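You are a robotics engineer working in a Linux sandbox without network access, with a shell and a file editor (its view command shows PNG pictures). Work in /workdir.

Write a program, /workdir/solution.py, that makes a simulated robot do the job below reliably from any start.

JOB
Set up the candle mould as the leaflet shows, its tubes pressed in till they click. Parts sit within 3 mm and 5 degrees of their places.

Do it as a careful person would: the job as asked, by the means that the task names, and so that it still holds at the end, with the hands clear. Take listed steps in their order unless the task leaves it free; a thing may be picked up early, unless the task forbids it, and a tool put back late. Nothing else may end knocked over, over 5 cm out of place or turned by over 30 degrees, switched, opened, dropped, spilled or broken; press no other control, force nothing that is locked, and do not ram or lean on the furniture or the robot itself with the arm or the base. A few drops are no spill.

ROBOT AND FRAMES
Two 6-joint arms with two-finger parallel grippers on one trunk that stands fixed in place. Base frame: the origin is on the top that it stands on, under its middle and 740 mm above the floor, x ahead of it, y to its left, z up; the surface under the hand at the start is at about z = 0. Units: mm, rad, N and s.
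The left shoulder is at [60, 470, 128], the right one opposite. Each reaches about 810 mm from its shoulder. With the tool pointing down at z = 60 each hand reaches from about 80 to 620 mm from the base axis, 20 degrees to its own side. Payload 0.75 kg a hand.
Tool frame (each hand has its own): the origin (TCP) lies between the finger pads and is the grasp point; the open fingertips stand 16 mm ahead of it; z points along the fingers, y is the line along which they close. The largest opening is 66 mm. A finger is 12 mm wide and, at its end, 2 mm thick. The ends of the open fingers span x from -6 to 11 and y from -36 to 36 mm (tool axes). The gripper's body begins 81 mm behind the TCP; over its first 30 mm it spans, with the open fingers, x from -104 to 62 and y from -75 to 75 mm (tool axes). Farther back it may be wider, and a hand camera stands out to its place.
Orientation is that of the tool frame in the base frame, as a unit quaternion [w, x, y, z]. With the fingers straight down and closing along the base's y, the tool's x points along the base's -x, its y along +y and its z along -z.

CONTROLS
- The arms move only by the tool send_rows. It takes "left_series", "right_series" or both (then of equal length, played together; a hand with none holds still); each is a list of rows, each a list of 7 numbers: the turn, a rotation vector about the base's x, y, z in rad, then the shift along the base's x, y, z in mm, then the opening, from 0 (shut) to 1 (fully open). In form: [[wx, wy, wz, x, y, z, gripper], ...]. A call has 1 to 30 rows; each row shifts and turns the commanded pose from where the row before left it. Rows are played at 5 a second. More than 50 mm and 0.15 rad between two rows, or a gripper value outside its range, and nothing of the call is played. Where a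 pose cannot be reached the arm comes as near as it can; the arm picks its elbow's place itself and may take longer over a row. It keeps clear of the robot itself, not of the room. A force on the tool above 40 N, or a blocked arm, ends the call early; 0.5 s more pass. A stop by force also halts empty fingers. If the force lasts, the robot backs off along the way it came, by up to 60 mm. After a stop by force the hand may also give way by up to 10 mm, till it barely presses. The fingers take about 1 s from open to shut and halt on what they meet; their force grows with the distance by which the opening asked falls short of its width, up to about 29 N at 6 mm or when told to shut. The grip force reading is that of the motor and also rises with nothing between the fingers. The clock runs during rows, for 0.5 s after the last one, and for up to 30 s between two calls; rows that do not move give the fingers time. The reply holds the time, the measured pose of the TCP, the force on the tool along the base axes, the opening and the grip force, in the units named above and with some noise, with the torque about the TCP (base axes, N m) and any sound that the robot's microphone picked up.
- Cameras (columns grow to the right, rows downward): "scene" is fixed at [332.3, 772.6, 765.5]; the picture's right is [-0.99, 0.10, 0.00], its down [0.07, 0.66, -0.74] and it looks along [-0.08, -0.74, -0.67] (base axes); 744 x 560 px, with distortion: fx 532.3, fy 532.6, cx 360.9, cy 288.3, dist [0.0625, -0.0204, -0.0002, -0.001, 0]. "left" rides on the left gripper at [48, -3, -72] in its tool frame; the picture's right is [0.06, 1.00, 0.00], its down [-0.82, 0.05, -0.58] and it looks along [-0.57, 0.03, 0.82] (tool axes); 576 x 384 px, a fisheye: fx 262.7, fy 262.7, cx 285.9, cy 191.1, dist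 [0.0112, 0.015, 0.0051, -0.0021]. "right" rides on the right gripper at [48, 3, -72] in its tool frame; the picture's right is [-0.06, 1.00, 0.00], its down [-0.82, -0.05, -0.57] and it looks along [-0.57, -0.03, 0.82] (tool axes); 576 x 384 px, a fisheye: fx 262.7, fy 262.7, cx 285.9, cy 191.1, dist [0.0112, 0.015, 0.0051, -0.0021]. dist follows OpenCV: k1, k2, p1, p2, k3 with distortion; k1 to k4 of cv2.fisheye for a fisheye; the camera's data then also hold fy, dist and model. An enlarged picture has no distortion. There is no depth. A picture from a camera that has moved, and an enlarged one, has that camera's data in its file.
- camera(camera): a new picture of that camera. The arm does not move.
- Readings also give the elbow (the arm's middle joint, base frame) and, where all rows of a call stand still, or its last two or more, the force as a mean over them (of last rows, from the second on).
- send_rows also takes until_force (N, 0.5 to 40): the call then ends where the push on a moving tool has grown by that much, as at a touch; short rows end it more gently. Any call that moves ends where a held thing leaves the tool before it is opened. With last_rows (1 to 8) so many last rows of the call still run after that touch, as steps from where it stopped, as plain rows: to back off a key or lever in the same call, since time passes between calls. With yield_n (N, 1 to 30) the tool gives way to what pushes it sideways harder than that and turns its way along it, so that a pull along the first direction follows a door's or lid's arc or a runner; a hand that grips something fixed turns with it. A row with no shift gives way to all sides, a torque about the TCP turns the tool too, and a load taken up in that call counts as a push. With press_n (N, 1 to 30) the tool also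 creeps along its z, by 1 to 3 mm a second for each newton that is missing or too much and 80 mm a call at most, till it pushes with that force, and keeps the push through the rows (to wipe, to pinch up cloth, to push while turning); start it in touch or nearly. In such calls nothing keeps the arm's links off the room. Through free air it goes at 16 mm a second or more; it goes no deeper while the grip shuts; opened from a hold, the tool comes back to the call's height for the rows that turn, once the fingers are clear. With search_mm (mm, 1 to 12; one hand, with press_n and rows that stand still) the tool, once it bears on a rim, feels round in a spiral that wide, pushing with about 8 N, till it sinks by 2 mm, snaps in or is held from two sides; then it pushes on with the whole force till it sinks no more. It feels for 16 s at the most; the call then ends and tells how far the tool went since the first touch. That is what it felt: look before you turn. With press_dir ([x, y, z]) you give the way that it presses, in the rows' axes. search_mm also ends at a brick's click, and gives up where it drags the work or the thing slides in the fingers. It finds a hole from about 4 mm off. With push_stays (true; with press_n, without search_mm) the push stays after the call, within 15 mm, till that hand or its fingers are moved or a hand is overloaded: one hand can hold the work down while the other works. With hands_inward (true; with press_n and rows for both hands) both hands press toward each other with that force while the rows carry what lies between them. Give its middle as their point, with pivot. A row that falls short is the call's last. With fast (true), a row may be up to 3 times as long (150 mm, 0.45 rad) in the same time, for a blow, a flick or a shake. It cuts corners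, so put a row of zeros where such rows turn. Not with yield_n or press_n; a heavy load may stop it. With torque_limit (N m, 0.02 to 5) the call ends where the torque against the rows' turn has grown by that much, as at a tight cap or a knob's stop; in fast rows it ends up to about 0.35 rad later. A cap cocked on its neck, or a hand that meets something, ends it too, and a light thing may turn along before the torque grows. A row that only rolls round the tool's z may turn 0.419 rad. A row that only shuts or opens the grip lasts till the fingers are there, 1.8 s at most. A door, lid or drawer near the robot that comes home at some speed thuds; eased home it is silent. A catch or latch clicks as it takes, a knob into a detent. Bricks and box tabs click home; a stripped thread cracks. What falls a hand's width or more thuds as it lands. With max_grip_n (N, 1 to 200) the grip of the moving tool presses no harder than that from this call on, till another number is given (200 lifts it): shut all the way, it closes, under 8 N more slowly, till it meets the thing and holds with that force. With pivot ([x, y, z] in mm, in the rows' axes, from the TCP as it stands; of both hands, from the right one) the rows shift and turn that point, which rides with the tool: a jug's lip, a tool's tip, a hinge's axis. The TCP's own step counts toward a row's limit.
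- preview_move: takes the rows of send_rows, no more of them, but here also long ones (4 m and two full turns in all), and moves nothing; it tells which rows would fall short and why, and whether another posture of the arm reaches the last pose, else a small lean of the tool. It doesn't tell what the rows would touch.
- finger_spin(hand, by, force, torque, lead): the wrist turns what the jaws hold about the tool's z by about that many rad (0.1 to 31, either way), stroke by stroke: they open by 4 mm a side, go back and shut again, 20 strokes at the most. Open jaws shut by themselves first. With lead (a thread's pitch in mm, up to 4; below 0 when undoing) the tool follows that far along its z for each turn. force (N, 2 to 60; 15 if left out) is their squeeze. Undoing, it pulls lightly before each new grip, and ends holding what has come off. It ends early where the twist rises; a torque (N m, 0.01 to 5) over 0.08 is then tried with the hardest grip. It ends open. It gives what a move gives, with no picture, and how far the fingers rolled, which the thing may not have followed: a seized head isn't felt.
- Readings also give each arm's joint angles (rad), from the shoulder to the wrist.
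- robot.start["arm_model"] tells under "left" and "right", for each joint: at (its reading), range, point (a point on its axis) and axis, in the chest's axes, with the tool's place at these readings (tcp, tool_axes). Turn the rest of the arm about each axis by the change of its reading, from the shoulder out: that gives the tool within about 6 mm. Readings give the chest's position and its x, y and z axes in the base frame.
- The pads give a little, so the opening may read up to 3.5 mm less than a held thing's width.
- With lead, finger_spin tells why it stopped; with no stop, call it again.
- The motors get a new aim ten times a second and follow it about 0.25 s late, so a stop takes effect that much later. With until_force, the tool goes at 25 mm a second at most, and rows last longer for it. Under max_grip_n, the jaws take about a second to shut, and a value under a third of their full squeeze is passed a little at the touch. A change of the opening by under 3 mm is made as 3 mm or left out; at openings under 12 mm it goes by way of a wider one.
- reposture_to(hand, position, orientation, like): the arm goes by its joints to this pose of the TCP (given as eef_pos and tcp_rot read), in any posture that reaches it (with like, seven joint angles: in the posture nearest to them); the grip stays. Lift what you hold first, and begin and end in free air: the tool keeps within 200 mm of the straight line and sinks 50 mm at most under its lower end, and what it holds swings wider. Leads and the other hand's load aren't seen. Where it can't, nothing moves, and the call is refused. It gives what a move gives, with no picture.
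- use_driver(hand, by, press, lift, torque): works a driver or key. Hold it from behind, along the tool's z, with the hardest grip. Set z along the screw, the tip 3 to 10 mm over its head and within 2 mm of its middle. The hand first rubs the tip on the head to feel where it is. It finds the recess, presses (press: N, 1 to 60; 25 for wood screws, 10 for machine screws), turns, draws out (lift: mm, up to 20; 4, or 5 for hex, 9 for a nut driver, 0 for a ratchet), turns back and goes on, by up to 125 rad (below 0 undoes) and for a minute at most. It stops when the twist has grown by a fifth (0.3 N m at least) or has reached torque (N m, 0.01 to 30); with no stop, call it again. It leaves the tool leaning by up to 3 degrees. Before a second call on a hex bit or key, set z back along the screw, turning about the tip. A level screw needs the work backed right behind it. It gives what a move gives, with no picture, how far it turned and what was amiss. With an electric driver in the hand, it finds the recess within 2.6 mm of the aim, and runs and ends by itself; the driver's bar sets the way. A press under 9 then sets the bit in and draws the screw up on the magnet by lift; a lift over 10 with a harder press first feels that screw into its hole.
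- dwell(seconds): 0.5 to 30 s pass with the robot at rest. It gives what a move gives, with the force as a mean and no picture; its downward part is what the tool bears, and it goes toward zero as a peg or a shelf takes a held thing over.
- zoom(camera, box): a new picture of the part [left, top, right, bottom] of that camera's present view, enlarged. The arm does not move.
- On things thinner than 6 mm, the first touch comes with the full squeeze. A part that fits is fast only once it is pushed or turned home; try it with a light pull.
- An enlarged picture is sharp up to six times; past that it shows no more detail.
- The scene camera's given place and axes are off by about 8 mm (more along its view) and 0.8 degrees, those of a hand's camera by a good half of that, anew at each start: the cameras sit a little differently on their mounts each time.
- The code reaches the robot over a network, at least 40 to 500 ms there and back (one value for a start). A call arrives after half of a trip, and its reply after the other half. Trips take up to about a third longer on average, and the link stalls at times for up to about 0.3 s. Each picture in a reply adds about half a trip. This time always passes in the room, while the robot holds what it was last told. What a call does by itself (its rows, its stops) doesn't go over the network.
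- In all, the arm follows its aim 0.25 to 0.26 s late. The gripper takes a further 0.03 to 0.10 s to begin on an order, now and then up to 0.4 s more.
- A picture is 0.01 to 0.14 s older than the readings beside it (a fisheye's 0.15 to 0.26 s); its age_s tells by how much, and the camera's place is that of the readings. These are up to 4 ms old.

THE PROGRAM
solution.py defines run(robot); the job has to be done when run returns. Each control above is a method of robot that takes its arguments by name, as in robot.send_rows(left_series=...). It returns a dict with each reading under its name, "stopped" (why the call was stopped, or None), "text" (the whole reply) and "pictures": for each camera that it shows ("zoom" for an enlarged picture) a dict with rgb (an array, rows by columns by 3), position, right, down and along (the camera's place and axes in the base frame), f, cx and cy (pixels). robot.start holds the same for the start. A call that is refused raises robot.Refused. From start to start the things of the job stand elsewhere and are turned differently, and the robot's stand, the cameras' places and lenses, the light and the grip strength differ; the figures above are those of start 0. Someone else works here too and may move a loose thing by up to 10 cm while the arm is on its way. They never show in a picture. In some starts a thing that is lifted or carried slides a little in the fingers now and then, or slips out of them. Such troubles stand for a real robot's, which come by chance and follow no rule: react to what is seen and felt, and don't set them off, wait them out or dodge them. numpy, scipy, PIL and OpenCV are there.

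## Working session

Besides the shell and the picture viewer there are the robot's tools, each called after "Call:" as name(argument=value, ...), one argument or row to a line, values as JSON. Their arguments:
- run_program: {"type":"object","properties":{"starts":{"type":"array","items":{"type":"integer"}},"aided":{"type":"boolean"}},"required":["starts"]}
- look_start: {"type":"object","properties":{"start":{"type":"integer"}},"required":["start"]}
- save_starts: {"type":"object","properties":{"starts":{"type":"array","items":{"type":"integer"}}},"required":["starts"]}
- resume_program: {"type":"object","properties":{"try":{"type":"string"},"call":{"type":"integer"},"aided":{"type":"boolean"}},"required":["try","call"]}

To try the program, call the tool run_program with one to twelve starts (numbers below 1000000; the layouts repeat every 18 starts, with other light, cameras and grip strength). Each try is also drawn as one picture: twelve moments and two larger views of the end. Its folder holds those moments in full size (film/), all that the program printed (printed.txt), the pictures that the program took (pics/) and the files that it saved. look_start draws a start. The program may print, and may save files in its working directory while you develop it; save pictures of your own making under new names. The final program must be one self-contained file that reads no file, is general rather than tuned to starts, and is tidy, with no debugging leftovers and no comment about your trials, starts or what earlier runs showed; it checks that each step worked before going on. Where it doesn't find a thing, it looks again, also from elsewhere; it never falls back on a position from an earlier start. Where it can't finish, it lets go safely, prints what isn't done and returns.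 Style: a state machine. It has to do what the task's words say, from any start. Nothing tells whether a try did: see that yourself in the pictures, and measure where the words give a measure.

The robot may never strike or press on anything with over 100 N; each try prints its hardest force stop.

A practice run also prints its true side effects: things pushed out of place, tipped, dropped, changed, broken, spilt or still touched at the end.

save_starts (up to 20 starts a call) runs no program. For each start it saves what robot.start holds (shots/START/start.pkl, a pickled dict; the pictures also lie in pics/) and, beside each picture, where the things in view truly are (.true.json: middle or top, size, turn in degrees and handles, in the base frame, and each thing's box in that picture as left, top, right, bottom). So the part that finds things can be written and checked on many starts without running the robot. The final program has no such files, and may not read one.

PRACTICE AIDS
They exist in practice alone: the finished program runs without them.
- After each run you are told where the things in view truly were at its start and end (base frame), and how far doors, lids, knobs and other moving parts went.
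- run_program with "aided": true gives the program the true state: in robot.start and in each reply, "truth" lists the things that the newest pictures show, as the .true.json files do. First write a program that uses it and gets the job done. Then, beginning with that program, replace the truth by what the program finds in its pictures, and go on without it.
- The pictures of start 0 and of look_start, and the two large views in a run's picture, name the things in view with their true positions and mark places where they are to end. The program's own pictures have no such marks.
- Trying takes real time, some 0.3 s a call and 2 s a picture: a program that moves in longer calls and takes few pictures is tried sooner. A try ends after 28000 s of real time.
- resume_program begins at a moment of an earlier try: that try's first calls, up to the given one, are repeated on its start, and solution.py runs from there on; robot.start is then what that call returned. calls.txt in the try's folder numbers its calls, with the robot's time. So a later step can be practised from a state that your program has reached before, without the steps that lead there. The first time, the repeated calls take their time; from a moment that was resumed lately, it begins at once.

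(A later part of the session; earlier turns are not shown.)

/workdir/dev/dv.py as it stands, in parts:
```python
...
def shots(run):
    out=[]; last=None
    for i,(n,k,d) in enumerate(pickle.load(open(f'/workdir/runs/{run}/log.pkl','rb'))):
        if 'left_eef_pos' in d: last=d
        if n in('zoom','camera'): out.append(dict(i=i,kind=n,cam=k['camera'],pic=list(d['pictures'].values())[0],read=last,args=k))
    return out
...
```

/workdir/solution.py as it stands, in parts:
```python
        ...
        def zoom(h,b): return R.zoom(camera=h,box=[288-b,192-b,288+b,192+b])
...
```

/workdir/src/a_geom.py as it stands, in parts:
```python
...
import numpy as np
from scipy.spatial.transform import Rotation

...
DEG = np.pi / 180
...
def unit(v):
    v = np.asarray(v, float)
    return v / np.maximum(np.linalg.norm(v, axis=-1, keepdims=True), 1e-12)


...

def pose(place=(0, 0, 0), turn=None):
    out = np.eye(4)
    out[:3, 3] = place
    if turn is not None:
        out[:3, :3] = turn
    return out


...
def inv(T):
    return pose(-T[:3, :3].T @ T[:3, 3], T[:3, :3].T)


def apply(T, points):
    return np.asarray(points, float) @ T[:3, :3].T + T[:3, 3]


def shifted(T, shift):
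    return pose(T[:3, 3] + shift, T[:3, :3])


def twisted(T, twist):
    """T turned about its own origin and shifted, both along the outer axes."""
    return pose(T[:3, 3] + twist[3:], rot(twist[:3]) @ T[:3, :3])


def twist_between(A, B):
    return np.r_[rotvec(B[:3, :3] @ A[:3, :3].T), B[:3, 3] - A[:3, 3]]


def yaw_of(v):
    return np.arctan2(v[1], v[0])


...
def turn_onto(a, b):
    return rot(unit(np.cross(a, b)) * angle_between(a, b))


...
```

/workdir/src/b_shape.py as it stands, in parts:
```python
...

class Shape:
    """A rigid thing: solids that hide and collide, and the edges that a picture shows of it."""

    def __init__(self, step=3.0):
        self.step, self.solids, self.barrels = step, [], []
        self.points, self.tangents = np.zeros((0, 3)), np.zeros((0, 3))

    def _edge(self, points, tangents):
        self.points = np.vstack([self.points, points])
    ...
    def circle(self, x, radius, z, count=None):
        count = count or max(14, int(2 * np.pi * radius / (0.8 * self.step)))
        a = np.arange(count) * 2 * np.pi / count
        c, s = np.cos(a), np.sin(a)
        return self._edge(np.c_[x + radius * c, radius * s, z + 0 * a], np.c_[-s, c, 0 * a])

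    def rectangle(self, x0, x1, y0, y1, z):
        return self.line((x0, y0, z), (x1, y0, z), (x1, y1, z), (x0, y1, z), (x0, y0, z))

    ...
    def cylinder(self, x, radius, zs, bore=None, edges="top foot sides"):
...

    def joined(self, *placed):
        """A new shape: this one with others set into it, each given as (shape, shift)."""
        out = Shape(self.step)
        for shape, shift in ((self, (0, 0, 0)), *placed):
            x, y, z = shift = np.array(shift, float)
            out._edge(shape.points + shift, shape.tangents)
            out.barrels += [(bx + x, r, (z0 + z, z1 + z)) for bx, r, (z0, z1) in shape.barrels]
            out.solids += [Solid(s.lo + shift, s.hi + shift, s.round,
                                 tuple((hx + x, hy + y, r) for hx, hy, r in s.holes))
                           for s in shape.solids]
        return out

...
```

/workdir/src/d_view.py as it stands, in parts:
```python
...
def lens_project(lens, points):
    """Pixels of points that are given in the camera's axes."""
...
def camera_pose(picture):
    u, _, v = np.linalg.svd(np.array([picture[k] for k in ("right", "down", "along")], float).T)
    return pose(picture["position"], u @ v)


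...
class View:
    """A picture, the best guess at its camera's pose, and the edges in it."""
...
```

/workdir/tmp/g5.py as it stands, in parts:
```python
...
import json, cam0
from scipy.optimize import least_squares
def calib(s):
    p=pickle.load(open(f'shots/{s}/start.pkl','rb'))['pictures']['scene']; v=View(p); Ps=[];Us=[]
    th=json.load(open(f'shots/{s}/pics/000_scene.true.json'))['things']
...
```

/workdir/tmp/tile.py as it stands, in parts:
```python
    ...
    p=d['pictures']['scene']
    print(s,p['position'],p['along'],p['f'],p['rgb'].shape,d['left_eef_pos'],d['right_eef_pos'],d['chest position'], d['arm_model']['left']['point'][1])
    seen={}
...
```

View /workdir/tmp/m1.png

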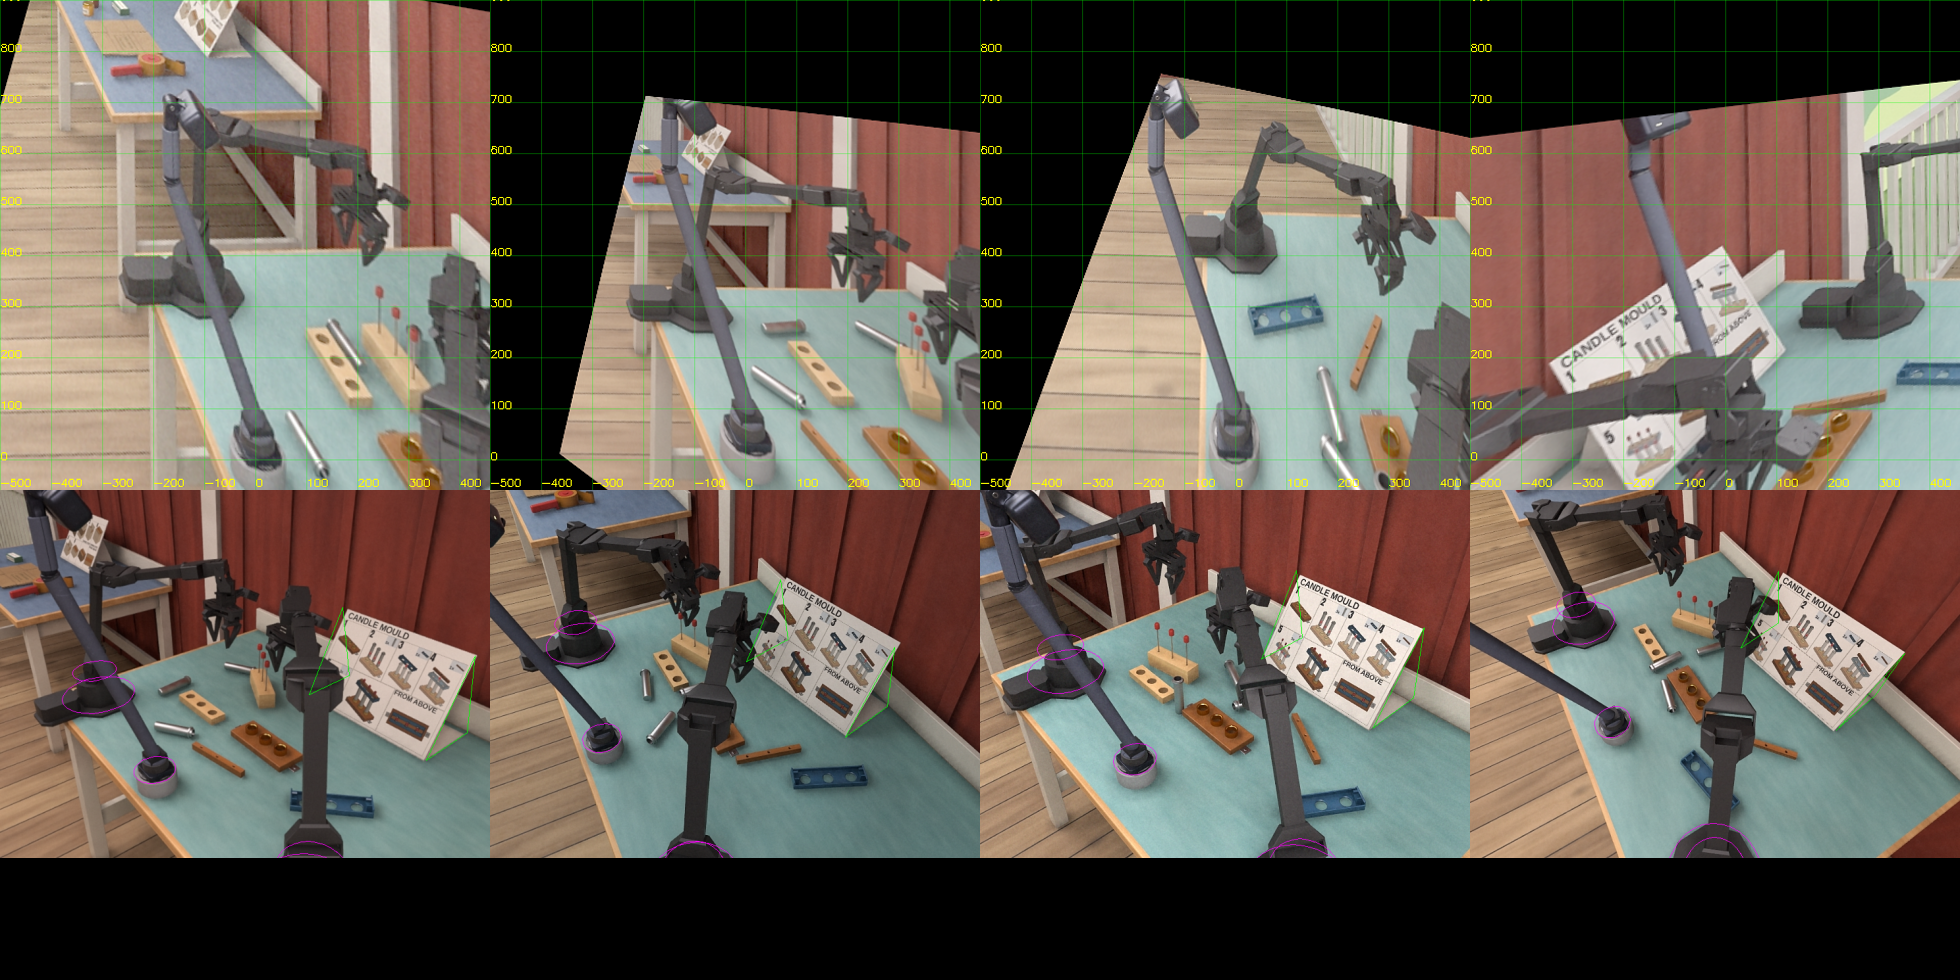

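```bash
cd /workdir; python3 - <<'E'
import re
p='src/a_geom.py'; s=open(p).read()
s=s.replace("from scipy.spatial.transform import Rotation","from scipy.optimize import least_squares\nfrom scipy.spatial import ConvexHull\nfrom scipy.spatial.transform import Rotation")
s=s.replace('''def pose(place''','''def spin(axis, angles):
    """Turns about axis 0, 1 or 2, one for each angle."""
    angles = np.asarray(angles, float)
    i, j = (axis + 1) % 3, (axis + 2) % 3
    out = np.zeros(angles.shape + (3, 3))
    out[..., axis, axis] = 1
    out[..., i, i] = out[..., j, j] = np.cos(angles)
    out[..., j, i] = np.sin(angles)
    out[..., i, j] = -out[..., j, i]
    return out


def pose(place''')
s=s.replace('''    out = np.eye(4)
    out[:3, 3] = place
    if turn is not None:
        out[:3, :3] = turn
    return out
''','''    place, turn = np.asarray(place, float), np.eye(3) if turn is None else turn
    out = np.zeros(np.broadcast_shapes(place.shape[:-1], turn.shape[:-2]) + (4, 4))
    out[..., :3, :3], out[..., :3, 3], out[..., 3, 3] = turn, place, 1
    return out
''')
s=s.replace("return np.asarray(points, float) @ T[:3, :3].T + T[:3, 3]","points = np.asarray(points, float) @ np.swapaxes(T[..., :3, :3], -1, -2)\n    return points + (T[:3, 3] if T.ndim == 2 else T[..., None, :3, 3])")
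s=s.replace("return pose(T[:3, 3] + shift, T[:3, :3])","return pose(T[..., :3, 3] + shift, T[..., :3, :3])")
open(p,'w').write(s)
p='src/b_shape.py'; s=open(p).read()
s=s.replace('''class Shape:''','''class Hull:
    """The convex solid around some points."""

    def __init__(self, corners):
        self.planes = np.unique(ConvexHull(corners).equations.round(6), axis=0)

    def blocks(self, points, eye):
        height = points @ self.planes[:, :3].T + self.planes[:, 3] + 0.2
        slope = (eye - points) @ self.planes[:, :3].T
        meet = -height / np.where(np.abs(slope) < 1e-9, 1e-9, slope)
        enter = np.where(slope < -1e-9, meet, 0).max(1, initial=0)
        return np.where(slope < -1e-9, 1, meet).min(1, initial=1) > enter

    def distance(self, points):
        return (points @ self.planes[:, :3].T + self.planes[:, 3]).max(-1)


class Shape:''')
s=s.replace('''    def joined(''','''    def hull(self, corners):
        self.solids.append(Hull(corners))
        return self

    def joined(''')
open(p,'w').write(s)
E
cat > src/c_parts.py <<'E'


# ------------------------------------------------------------------ the mould and its surroundings

SLOTS = (-60.0, 0.0, 60.0)      # sockets and holes, along the x of the base, pan, bar and blocks
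SOCKET_FLOOR, SOCKET_RIM = 20.0, 35.7
TUBE_LENGTH, FLANGE_TOP = 120.0, 114.0
SADDLE_FLOOR, SADDLE_TOP = 14.5, 24.5
BAR_HEIGHT = 17.7
PIN_SHAFT, PIN_LENGTH = 130.0, 148.0
PIN_BLOCK_TOP, PIN_IN_BLOCK = 50.0, 5.5


def both(a):
    return -a, a


def base_shape():
    shape = Shape().box(both(104.7), both(42.1), (0, 18.2), edges="top")
    shape.rectangle(*both(104.9), *both(41.9), 1.1)
    shape.box(both(125), both(10), (0, 4), edges="")
    for x in SLOTS:
        shape.cylinder(x, 17.9, (SOCKET_FLOOR, SOCKET_RIM), bore=13.15)
        shape.circle(x, 14.7, SOCKET_RIM).circle(x, 13.15, SOCKET_RIM - 1.9)
    return shape


def tube_shape():
    shape = Shape(2.5).cylinder(0, 12.95, (2, 110), edges="sides").circle(0, 12.4, 0.3)
    shape.cylinder(0, 16.35, (110, FLANGE_TOP))
    shape.cylinder(0, 12.0, (FLANGE_TOP, TUBE_LENGTH - 0.5), bore=9.5, edges="")
    return shape.circle(0, 11.5, TUBE_LENGTH).circle(0, 9.5, TUBE_LENGTH)


def pan_shape():
    shape = Shape(2.5).box(both(95), both(26.45), (0, 3), [(x, 0, 13.6) for x in SLOTS], "foot")
    for x in SLOTS:
        shape.circle(x, 13.6, 3)
    for k in (-1, 1):
        shape.box(both(93.5), (24.1 * k, 26.45 * k), (0, 15.75), edges="top")
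        shape.box((93.5 * k, 95 * k), both(24), (0, 24.3), edges="top")
        shape.box((80 * k, 93.5 * k), both(13.1), (3, SADDLE_FLOOR), edges="")
        shape.line((80 * k, -8.4, SADDLE_FLOOR), (80 * k, 8.4, SADDLE_FLOOR))
        for j in (-1, 1):
            shape.box((80 * k, 93.5 * k), (8.4 * j, 13.1 * j), (3, SADDLE_TOP), edges="top")
    return shape


def bar_shape():
    shape = Shape(2.5).box(both(90.5), both(8.05), (0, BAR_HEIGHT), [(x, 0, 4.4) for x in SLOTS])
    for x in SLOTS:
        shape.circle(x, 4.4, BAR_HEIGHT).circle(x, 2.4, BAR_HEIGHT - 2.1)
    return shape


def pin_shape():
    shape = Shape(2.0).cylinder(0, 1.9, (3, PIN_SHAFT), edges="sides")
    shape.cylinder(0, 7.8, (PIN_SHAFT, PIN_LENGTH - 3), edges="foot sides")
    return shape.circle(0, 5.9, PIN_LENGTH)


def block_shape(length, height, hole):
    shape = Shape().box(both(length / 2), both(25), (0, height))
    for x in SLOTS:
        shape.circle(x, hole, height)
    return shape


def leaflet_shape():
    side = ((-96.5, 0), (39, 265), (96.5, 0))
    shape = Shape(8).hull([(x, y, z) for x in both(210) for y, z in side])
    return shape.line(*[(x, *side[k]) for x, k in ((-210, 0), (210, 0), (210, 1), (-210, 1), (-210, 0))])


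def finger_shape(gap):
    """Both fingers in the tool's axes, with the edges that the hand's own camera sees."""
    shape = Shape(1.0)
    sections = ((15.5, -1.5, 8.3, 0, 1.6), (-12, -11.6, 13.7, 2.7, 14), (-30, -18.2, 21, 4.5, 23),
                (-48, -25, 28, 6.3, 26), (-72, -18, 20, 7, 26))
    for k in (-1, 1):
        def at(x, y, z):
            return x, k * (gap / 2 + y), z
        shape.line(at(8.32, -0.06, 15.5), at(-1.55, -0.06, 15.5), at(-16.39, 4.06, -25))
        shape.line(at(8.32, 1.58, 15.5), at(13.67, 13.94, -12))
        shape.hull([at(x, y, z) for z, x0, x1, y0, y1 in sections for x in (x0, x1) for y in (y0, y1)])
    return shape.box((-20, 20), both(75), (-96, -72), edges="")


def hand_balls(gap):
    """Balls (x, y, z, radius) that fill the gripper, in the tool's axes; the bulky parts padded."""
    finger = [(x, y, z, r) for z, xs, y, r in (
        (14.7, (-0.8, 7.5), 0.9, 0.9), (8, (-2.3, 7.6), 2.8, 2.2), (0, (-3.6, 7.6), 5, 3.7),
        (-10, (-5.5, 8), 7.8, 5.5), (-22, (-8, 10), 11.5, 8), (-38, (-13, 1, 16), 14.5, 12),
        (-58, (-10, 10), 15, 14)) for x in xs]
    body = [(x, y, -84, 18) for x in (-8, 8) for y in range(-63, 64, 21)]
    body += [(30, 0, -80, 13), (48, 0, -79, 18), (-15, 0, -112, 35), (-50, 0, -120, 22),
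             (-88, 8, -112, 32), (-88, -8, -112, 32)]
    return np.array([(x, k * (gap / 2 + y), z, r) for k in (-1, 1) for x, y, z, r in finger] + body)


def ball_row(a, b, radius, count):
    return np.c_[np.linspace(a, b, count), np.full(count, radius)]


SHAPES = {"base": base_shape(), "tube": tube_shape(), "pan": pan_shape(), "bar": bar_shape(),
          "pin": pin_shape(), "tube block": block_shape(180, 22, 14),
          "pin block": block_shape(170, PIN_BLOCK_TOP, 3.3), "leaflet": leaflet_shape()}
PART_BALLS = {
    "tube": np.vstack([ball_row((0, 0, 10), (0, 0, 95), 14, 7), [(0, 0, 108, 18)]]),
    "pan": np.vstack([ball_row((-84, y, 12), (84, y, 12), 15, 9) for y in both(14)]),
    "bar": ball_row((-83, 0, 9), (83, 0, 9), 11, 13),
    "pin": np.vstack([ball_row((0, 0, 3), (0, 0, 125), 5, 14), [(0, 0, 139, 11)]])}
MAST = Shape().cylinder(0, 50, (0, 46), edges="").cylinder(0, 38, (0, 90), edges="").hull(
    [(x + 24 * np.cos(a), 24 * np.sin(a), z) for x, z in ((3, 60), (-170, 600))
     for a in np.arange(8) * np.pi / 4])
ARM_FOOT = Shape().cylinder(0, 108, (0, 20), edges="").cylinder(0, 66, (0, 150), edges="").box(
    (-190, 0), both(55), (0, 75), edges="")


@dataclass(eq=False)
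class Thing:
    kind: str
    T: np.ndarray
    slot: float = None      # where along the base it has been set in; None while it is loose

    @property
    def shape(self):
        return SHAPES[self.kind]

    @property
    def upright(self):
        return self.T[2, 2] > 0.9

    @property
    def middle(self):
        return apply(self.T, Z * {"tube": TUBE_LENGTH / 2, "pin": PIN_LENGTH - 9}.get(self.kind, 10))
E
cat > src/e_arm.py <<'E'


# ------------------------------------------------------------------ the arms

UPPER_ARM, FOREARM, HAND = np.array([59.55, 0, 300.0]), 300.0, 199.7
# The wrist always bends the same way and the elbow stays bent, so no path meets a singular posture.
JOINT_LOW = np.array([-2.4, -1.4, 0.5, -2.95, 0.3, -2.95])
JOINT_HIGH = np.array([2.4, 1.15, 2.9, 2.95, 2.05, 2.95])
FULL_GAP = 66.0
DROOP = np.array([0, 2.2, 2.5, 4, 6, 60]) * 1e-3            # rad that a joint gives for each N m
STICTION = np.array([4.5, 2, 6.8, 6, 3.5, 6.5]) * 1e-3      # rad that it trails its aim unloaded
STICTION_LOAD = np.array([0, 1.5, 0.87, 0, 0, 0]) * 1e-3    # and for each N m on it


class Arm:
    """Kinematics of one arm. Joint angles q are true ones: the motors' readings plus offsets."""

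    def __init__(self, name, start):
        self.name, self.side = name, 1 if name == "left" else -1
        self.shoulder = np.add(start["chest position"], start["arm_model"][name]["point"][1])
        self.offset = np.zeros(6)
        self.lens = start["pictures"][name]
        self.read(start)
        self.given_mount = inv(self.reading) @ camera_pose(self.lens)
        self.mount = self.given_mount
        self.grip = self.gap / FULL_GAP
        self.holding = self.in_hand = None
        self.lag_error = np.zeros((6, 2))
        self.lag_doubt = np.tile(np.diag([3e-3, 1.5e-3]) ** 2, (6, 1, 1))
        self.lose_aim()

    def read(self, reply):
        w, x, y, z = reply[f"{self.name}_tcp_rot"]
        self.reading = pose(reply[f"{self.name}_eef_pos"], Rotation.from_quat([x, y, z, w]).as_matrix())
        self.motors = np.array(reply[f"{self.name}_joint angles"])[[0, 1, 3, 4, 5, 6]]
        self.motors[[0, 3, 5]] *= -self.side
        self.motors = self.motors_at(self.reading)
        self.gap = reply[f"{self.name}_opening"]

    def motors_at(self, reading):
        """The motors' angles, more finely than they are reported, where the pose tells them."""
        fine = self.solve(reading, limited=False)
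        return fine if np.abs(fine - self.motors).max() < 0.03 else self.motors

    @property
    def q(self):
        return self.motors + self.offset

    @property
    def tool(self):
        return self.chain(self.q)[0]

    def chain(self, q):
        """The tool's pose, the elbow, the wrist and the joints' axes."""
        q = np.moveaxis(np.asarray(q, float), -1, 0)
        waist = spin(2, q[0])
        fore = waist @ spin(1, q[1] + q[2])
        elbow = self.shoulder + waist @ spin(1, q[1]) @ UPPER_ARM
        wrist = elbow + FOREARM * fore[..., 2]
        rolled = fore @ spin(2, q[3])
        turn = rolled @ spin(1, q[4]) @ spin(2, q[5])
        axes = (waist[..., 2], waist[..., 1], waist[..., 1], fore[..., 2], rolled[..., 1], turn[..., 2])
        return pose(wrist + HAND * turn[..., 2], turn), elbow, wrist, np.stack(axes, -2)

    def solve(self, T, limited=True):
        """Joint angles for tool poses; NaN where there are none."""
        x, y, z = np.moveaxis(T[..., :3, 3] - HAND * T[..., :3, 2] - self.shoulder, -1, 0)
        upper, crook = np.linalg.norm(UPPER_ARM), np.arctan2(UPPER_ARM[0], UPPER_ARM[2])
        cos = (x * x + y * y + z * z - upper ** 2 - FOREARM ** 2) / (2 * upper * FOREARM)
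        bend = np.arccos(np.where(np.abs(cos) < 1, cos, np.nan))
        lean = np.arctan2(np.hypot(x, y), z) - np.arctan2(FOREARM * np.sin(bend), upper + FOREARM * cos)
        waist = np.arctan2(y, x)
        M = np.swapaxes(spin(2, waist) @ spin(1, lean + bend), -1, -2) @ T[..., :3, :3]
        q = np.stack([waist, lean - crook, bend + crook, np.arctan2(M[..., 1, 2], M[..., 0, 2]),
                      np.arccos(np.clip(M[..., 2, 2], -1, 1)), np.arctan2(M[..., 2, 1], -M[..., 2, 0])], -1)
        if limited:
            q = np.where(((q >= JOINT_LOW) & (q <= JOINT_HIGH)).all(-1, keepdims=True), q, np.nan)
        return q

    def torques(self, q, force, point, last=5):
        """N m about each joint, from a force (N) at a point of the link after joint `last`."""
        _, elbow, wrist, axes = self.chain(q)
        pivots = np.array([self.shoulder, self.shoulder, elbow, wrist, wrist, wrist])
        return (np.cross(point - pivots, force) * axes).sum(1) / 1000 * (np.arange(6) <= last)

    def lag(self, q, way):
        """How far the aim must lie from q for each joint to stop there when it comes that way."""
        tool, elbow, wrist, _ = self.chain(q)
        weights = ((7.8, 0.3 * self.shoulder + 0.7 * elbow, 1), (7.4, 0.45 * elbow + 0.55 * wrist, 2),
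                   (8.8, apply(tool, (-10, 0, -115)), 5))
        load = sum(self.torques(q, -Z * weight, point, last) for weight, point, last in weights)
        middle = self.lag_error[:, 0] - DROOP * load
        return middle + way * (STICTION + STICTION_LOAD * np.abs(load) + self.lag_error[:, 1])

    def learn_lag(self, aim, way, travel):
        """Improve the lag from where a free move ended (a small Kalman filter for each joint)."""
        miss = aim - self.motors - self.lag(self.q, way)
        for j in np.flatnonzero(way):
            doubt = self.lag_doubt[j] + np.diag([0.6e-3 + 3e-3 * min(travel, 1), 0.3e-3]) ** 2
            seen = np.array([1, way[j]])
            gain = doubt @ seen / (seen @ doubt @ seen + 0.8e-3 ** 2)
            self.lag_error[j] += gain * np.clip(miss[j], -0.02, 0.02)
            self.lag_doubt[j] = doubt - np.outer(gain, seen @ doubt)
        self.lag_error[:, 1] = np.clip(self.lag_error[:, 1], -0.7 * STICTION, 0.008)

    def lose_aim(self):
        """The robot has set its own aim, near where the tool is."""
        self.aim = self.motors + self.lag(self.q, 0)
        self.lag_doubt[:, 0, 0] += 8e-3 ** 2

    def balls(self, q, gap=None):
        """Centres and radii of balls that fill the gripper, then the wrist, forearm and upper arm."""
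        tool, elbow, wrist, _ = self.chain(q)
        hand = hand_balls(self.gap if gap is None else gap)
        links = [apply(tool, (-8, 0, -150)).reshape(wrist.shape), wrist]
        links += [wrist + (elbow - wrist) * t for t in np.linspace(0.15, 1, 7)]
        links += [elbow + (self.shoulder - elbow) * t for t in np.linspace(0.17, 0.85, 5)]
        centres = np.concatenate([apply(tool, hand[:, :3]), np.stack(links, -2)], -2)
        return centres, np.r_[hand[:, 3], 42, 45, np.full(12, 38)]


def ball_gaps(centres, radii, other_centres, other_radii):
    apart = np.linalg.norm(centres[..., :, None, :] - other_centres[..., None, :, :], axis=-1)
    return (apart - radii[:, None] - other_radii).min((-1, -2))


class Stopped(Exception):
    """A move ended early."""


class Rig:
    """The robot's two arms and cameras."""
    STILL = 6e-4    # rad: a joint that is this near its goal is left alone

    def __init__(self, robot):
        self.robot = robot
        self.arms = [Arm(name, robot.start) for name in ("left", "right")]
        self.heard = ""

    def other(self, arm):
        return self.arms[arm is self.arms[0]]

    def play(self, arm, aims, grip=None, **options):
        """Lead the motors' aim through these joint angles, one row for each where it can."""
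        arm.grip = arm.grip if grip is None else grip
        rows = []
        for aim in aims:
            turn = twist_between(arm.chain(arm.aim)[0], arm.chain(aim)[0])
            pieces = int(max(np.linalg.norm(turn[:3]) / 0.14, np.linalg.norm(turn[3:]) / 47)) + 1
            poses = arm.chain(np.linspace(arm.aim, aim, pieces + 1))[0]
            rows += [[*map(float, twist_between(a, b)), float(arm.grip)] for a, b in zip(poses, poses[1:])]
            arm.aim = np.array(aim)
        for chunk in np.array_split(rows, -(-len(rows) // 30)):
            reply = self.robot.send_rows(**{f"{arm.name}_series": chunk.tolist()}, **options)
            for each in self.arms:
                each.read(reply)
            self.heard += reply["text"]
            if reply["stopped"]:
                arm.lose_aim()
                raise Stopped(reply["stopped"])

    def follow(self, arm, path, free=True, rest=True, **options):
        """Move through joint angles, a row apart, aiming ahead by each joint's stiction."""
        start = last = arm.q
        way, aims = np.zeros(6), []
        for q in path:
            moving = np.abs(q - last) > self.STILL
            way, last = np.where(moving, np.sign(q - last), way), np.where(moving, q, last)
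            aims.append(q - arm.offset + arm.lag(q, way))
        ease = [path[-1] - arm.offset + arm.lag(path[-1], 0)] if rest else []
        self.play(arm, aims + aims[-1:] * 2 + ease, **options)
        if free:
            arm.learn_lag(aims[-1], way, np.abs(path[-1] - start).max())

    def travel(self, arm, corners, speed=36.0):
        """Move along straight pieces in joint space, starting and ending gently."""
        dense = np.vstack([np.linspace(a, b, 40, endpoint=False)
                           for a, b in zip([arm.q, *corners], corners)] + [corners[-1]])
        places = arm.chain(dense)[0][:, :3, 3]
        cost = np.maximum(np.linalg.norm(np.diff(places, axis=0), axis=1) / speed,
                          np.abs(np.diff(dense, axis=0)).max(1) / 0.11)
        clock = np.r_[0, np.cumsum(cost + 1e-9)]
        steps = np.arange(int(clock[-1]) + 3)
        pace = np.minimum(1, 0.4 * np.minimum(steps + 1, steps[::-1] + 0.7))
        times = np.cumsum(pace) / pace.sum() * clock[-1]
        self.follow(arm, np.array([np.interp(times, clock, joint) for joint in dense.T]).T)

    def line(self, arm, goal, speed=12.0, **options):
        """Move the tool straight to a pose."""
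        start = arm.tool
        move = twist_between(start, goal)
        count = int(max(np.linalg.norm(move[3:]) / speed, np.linalg.norm(move[:3]) / 0.06)) + 1
        path = arm.solve(np.array([twisted(start, move * (k + 1) / count) for k in range(count)]), False)
        if not np.abs(np.diff(np.vstack([arm.q, path]), axis=0)).max() < 0.6:
            raise Stopped("the arm cannot follow that line")
        self.follow(arm, path, **options)

    def settle(self, arm, goal, point=(0, 0, 0), within=0.5, tries=4):
        """Correct the pose till a point of the tool is where the goal puts it."""
        for _ in range(tries):
            off = np.linalg.norm(apply(arm.tool, point) - apply(goal, point))
            if off < within and np.linalg.norm(twist_between(arm.tool, goal)[:3]) < 0.5 * DEG:
                return
            self.line(arm, goal)

    def set_gap(self, arm, gap):
        if abs(gap / FULL_GAP - arm.grip) > 0.01:
            self.play(arm, [arm.aim] * 3, grip=gap / FULL_GAP)

    def view(self, arm, around=None):
        """The hand camera's whole picture, or an enlarged one that holds the points given."""
        if around is None:
            picture = self.robot.camera(camera=arm.name)["pictures"][arm.name]
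        else:
            uv = lens_project(arm.lens, apply(inv(arm.tool @ arm.mount), around))
            size = np.array(arm.lens["rgb"].shape[1::-1])
            low, high = np.clip(uv.min(0) - 6, 0, size - 40), np.clip(uv.max(0) + 6, 40, size)
            box = [*np.minimum(low, high - 40), *np.maximum(high, low + 40)]
            picture = self.robot.zoom(camera=arm.name, box=[int(v) for v in box])["pictures"]["zoom"]
        view = View(picture)
        view.arm, view.gap, view.motors = arm, arm.gap, arm.motors_at(view.T @ inv(arm.given_mount))
        view.other_arm = self.other(arm).balls(self.other(arm).q)
        return place_view(view)


def place_view(view):
    """Give a hand camera's view its pose, by the arm's present calibration."""
    view.tool = view.arm.chain(view.motors + view.arm.offset)[0]
    view.T = view.tool @ view.arm.mount
    view.fingers = (finger_shape(view.gap), view.tool)
    return view
E
cat > src/f_room.py <<'E'


# ------------------------------------------------------------------ keeping clear

class Room:
    """What stands on the table, and ways for an arm between it."""

    def __init__(self, rig):
        self.rig, self.things = rig, []
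        self.fixed = [(MAST, np.eye(4))] + [(ARM_FOOT, pose(a.shoulder * (1, 1, 0))) for a in rig.arms]
        self.random = np.random.default_rng(0)

    def all(self, kind):
        return [thing for thing in self.things if thing.kind == kind]

    def one(self, kind):
        return next(iter(self.all(kind)), None)

    def scenery(self, *without):
        return [(thing.shape, thing.T) for thing in self.things if thing not in without]

    def clearance(self, arm, q, gap=None, load=None, without=(), floor=0.0, other_arm=True):
        """The least room (mm) around the arm in each posture. load: a part's kind and pose in the hand."""
        q = np.asarray(q)
        out = np.full(q.shape[:-1], -np.inf)
        valid = ~np.isnan(q).any(-1)
        if not valid.any():
            return out
        centres, radii = arm.balls(q[valid], gap)
        links, link_radii = centres[:, -12:], radii[-12:]
        centres, radii = centres[:, :-5], radii[:-5]
        if load:
            balls = PART_BALLS[load[0]]
            carried = apply(arm.chain(q[valid])[0] @ load[1], balls[:, :3])
            centres, radii = np.concatenate([carried, centres], 1), np.r_[balls[:, 3], radii]
        room = (centres[..., 2] - radii).min(1) - floor
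        for shape, T in self.fixed + self.scenery(*without):
            room = np.minimum(room, (shape.distance(apply(inv(T), centres)) - radii).min(1))
        bulky = np.flatnonzero(radii[:-9] > 12.5)
        room = np.minimum(room, 22 + ball_gaps(centres[:, bulky], radii[bulky], links[:, :7], link_radii[:7]))
        room = np.minimum(room, ball_gaps(centres[:, :-7], radii[:-7], links[:, 7:], link_radii[7:]))
        if other_arm:
            other = self.rig.other(arm)
            room = np.minimum(room, ball_gaps(centres, radii, *other.balls(other.q)) - 20)
        out[valid] = room
        return out

    def route(self, arm, goal, margin=25.0, floor=0.0):
        """Corners of a clear way in joint space, or None. Near its ends it may be as tight as they are."""
        load = (arm.holding.kind, arm.in_hand) if arm.holding else None
        ends = np.array([arm.q, goal])
        end_room = self.clearance(arm, ends, load=load, floor=floor)
        end_places = arm.chain(ends)[0][:, :3, 3]

        def clear(a, b):
            q = np.linspace(a, b, int(np.abs(b - a).max() / 0.035) + 3)
            away = np.linalg.norm(arm.chain(q)[0][:, None, :3, 3] - end_places, axis=-1)
            need = np.minimum(margin, (end_room - 2 + 0.2 * away).min(1))
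            return (self.clearance(arm, q, load=load, floor=floor) >= need).all()

        def raised(q):
            tool = arm.chain(q)[0]
            inward = unit((arm.shoulder - tool[:3, 3]) * (1, 1, 0))
            lifts = [Z * up + inward * back for up in (0, 40, 90, 150, 220) for back in (0, 40, 90)]
            found = arm.solve(shifted(tool, np.array(lifts[3:])))
            return [q] + [p for p in found[~np.isnan(found).any(1)] if clear(q, p)]

        if clear(*ends):
            return [goal]
        starts, goals = raised(ends[0]), raised(goal)
        ways = [[a, b] for a in starts for b in goals]
        for _ in range(60):
            a, b = (side[self.random.integers(len(side))] for side in (starts, goals))
            via = (a + b) / 2 + self.random.normal((0, -0.4, 0, 0, 0, 0), (0.3, 0.3, 0.3, 0.6, 0.4, 0.6))
            ways.append([a, np.clip(via, JOINT_LOW, JOINT_HIGH), b])
        weights = np.array([3, 3, 2, 1, 1, 0.5])
        ways.sort(key=lambda way: np.linalg.norm(np.diff([ends[0], *way, goal], axis=0) * weights, axis=1).sum())
        for way in ways:
            if all(clear(a, b) for a, b in zip(way, way[1:])):
                return [*way, goal]
        return None

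    def go(self, arm, goal, **limits):
        corners = self.route(arm, goal, **limits) or self.route(arm, goal, margin=12, **limits)
        if corners is None:
            raise Stopped("there is no clear way")
        self.rig.travel(arm, corners)

    def viewpoints(self, arm, eye, target, floor=0.0):
        """Postures that put the hand's camera at the eye, looking at the target; the nearest first."""
        level = pose(eye, turn_onto(Z, np.subtract(target, eye)) if np.ptp(np.subtract(target, eye)[:2]) else spin(0, np.pi))
        q = arm.solve(level @ pose(turn=spin(2, np.arange(0, 360, 10) * DEG)) @ inv(arm.mount))
        q = q[self.clearance(arm, q, floor=floor, other_arm=False) > 12]
        return q[np.argsort(np.abs(q - arm.q).sum(1))]
E
cat > dev/rec.py <<'E'
import pickle,time
class Rec:
    def __init__(s,robot): s.r=robot; s.log=[]; s.Refused=robot.Refused; s.start=robot.start; s.add('start',{},robot.start)
    def add(s,n,k,r):
        d={a:b for a,b in r.items() if a!='pictures'}
        d['pictures']={c:{a:b for a,b in p.items() if a!='rgb' or n=='start'} for c,p in r.get('pictures',{}).items()}
        s.log.append((n,k,d))
    def __getattr__(s,n):
        def f(**k):
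            r=getattr(s.r,n)(**k); s.add(n,k,r); return r
        return f
    def save(s): pickle.dump(s.log,open('log.pkl','wb'))
E
cat > dev/build.sh <<'E'
#!/bin/bash
cd /workdir; cat src/[a-y]_*.py "$@" > solution.py; python3 -m py_compile solution.py && wc -l solution.py
E
chmod +x dev/build.sh
cat > tmp/v1.py <<'E'
exec(open('/workdir/dev/dv.py').read())
class Fake: start=pickle.load(open('shots/0/start.pkl','rb'))
rig=Rig(Fake); room=Room(rig); a=rig.arms[0]
print(a.q,a.tool,a.reading)
for eye,tg in (((290,120,400),(280,40,0)),((130,250,400),(100,240,0)),((420,330,400),(430,330,0)),((330,470,400),(330,470,0)),((400,150,380),(450,100,0)),((150,120,380),(100,60,0))):
    t=time.time(); q=room.viewpoints(a,eye,tg,floor=265); print(eye,len(q),time.time()-t)
    for x in q[np.argsort(q[:,5])][::4]:
        C=a.chain(x)[0]@a.mount; print('   ',x,'free side',round(yaw_of(-C[:3,1])/DEG),room.clearance(a,x,floor=265,other_arm=False).round())
E
python3 tmp/v1.py
```

```text
[-0.95  0.6   0.59  0.    1.98 -0.94] [[ -1.     0.01  -0.01 346.  ]
 [  0.01   1.     0.02  68.6 ]
 [  0.01   0.02  -1.   253.2 ]
 [  0.     0.     0.     1.  ]] [[ -1.     0.01  -0.01 346.  ]
 [  0.01   1.     0.02  68.6 ]
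 [  0.01   0.02  -1.   253.2 ]
 [  0.     0.     0.     1.  ]]Traceback (most recent call last):
  File "/workdir/tmp/v1.py", line 6, in <module>
    t=time.time(); q=room.viewpoints(a,eye,tg,floor=265); print(eye,len(q),time.time()-t)
                     ~~~~~~~~~~~~~~~^^^^^^^^^^^^^^^^^^^^
  File "/workdir/src/f_room.py", line 93, in viewpoints
    q = q[self.clearance(arm, q, floor=floor, other_arm=False) > 12]
          ~~~~~~~~~~~~~~^^^^^^^^^^^^^^^^^^^^^^^^^^^^^^^^^^^^^^
  File "/workdir/src/f_room.py", line 29, in clearance
    centres, radii = arm.balls(q[valid], gap)
                     ~~~~~~~~~^^^^^^^^^^^^^^^
  File "/workdir/src/e_arm.py", line 115, in balls
    links = [apply(tool, (-8, 0, -150)).reshape(wrist.shape), wrist]
             ~~~~~~~~~~~~~~~~~~~~~~~~~~~~~~~~~~^^^^^^^^^^^^^
ValueError: cannot reshape array of size 1323 into shape (21,3)
```

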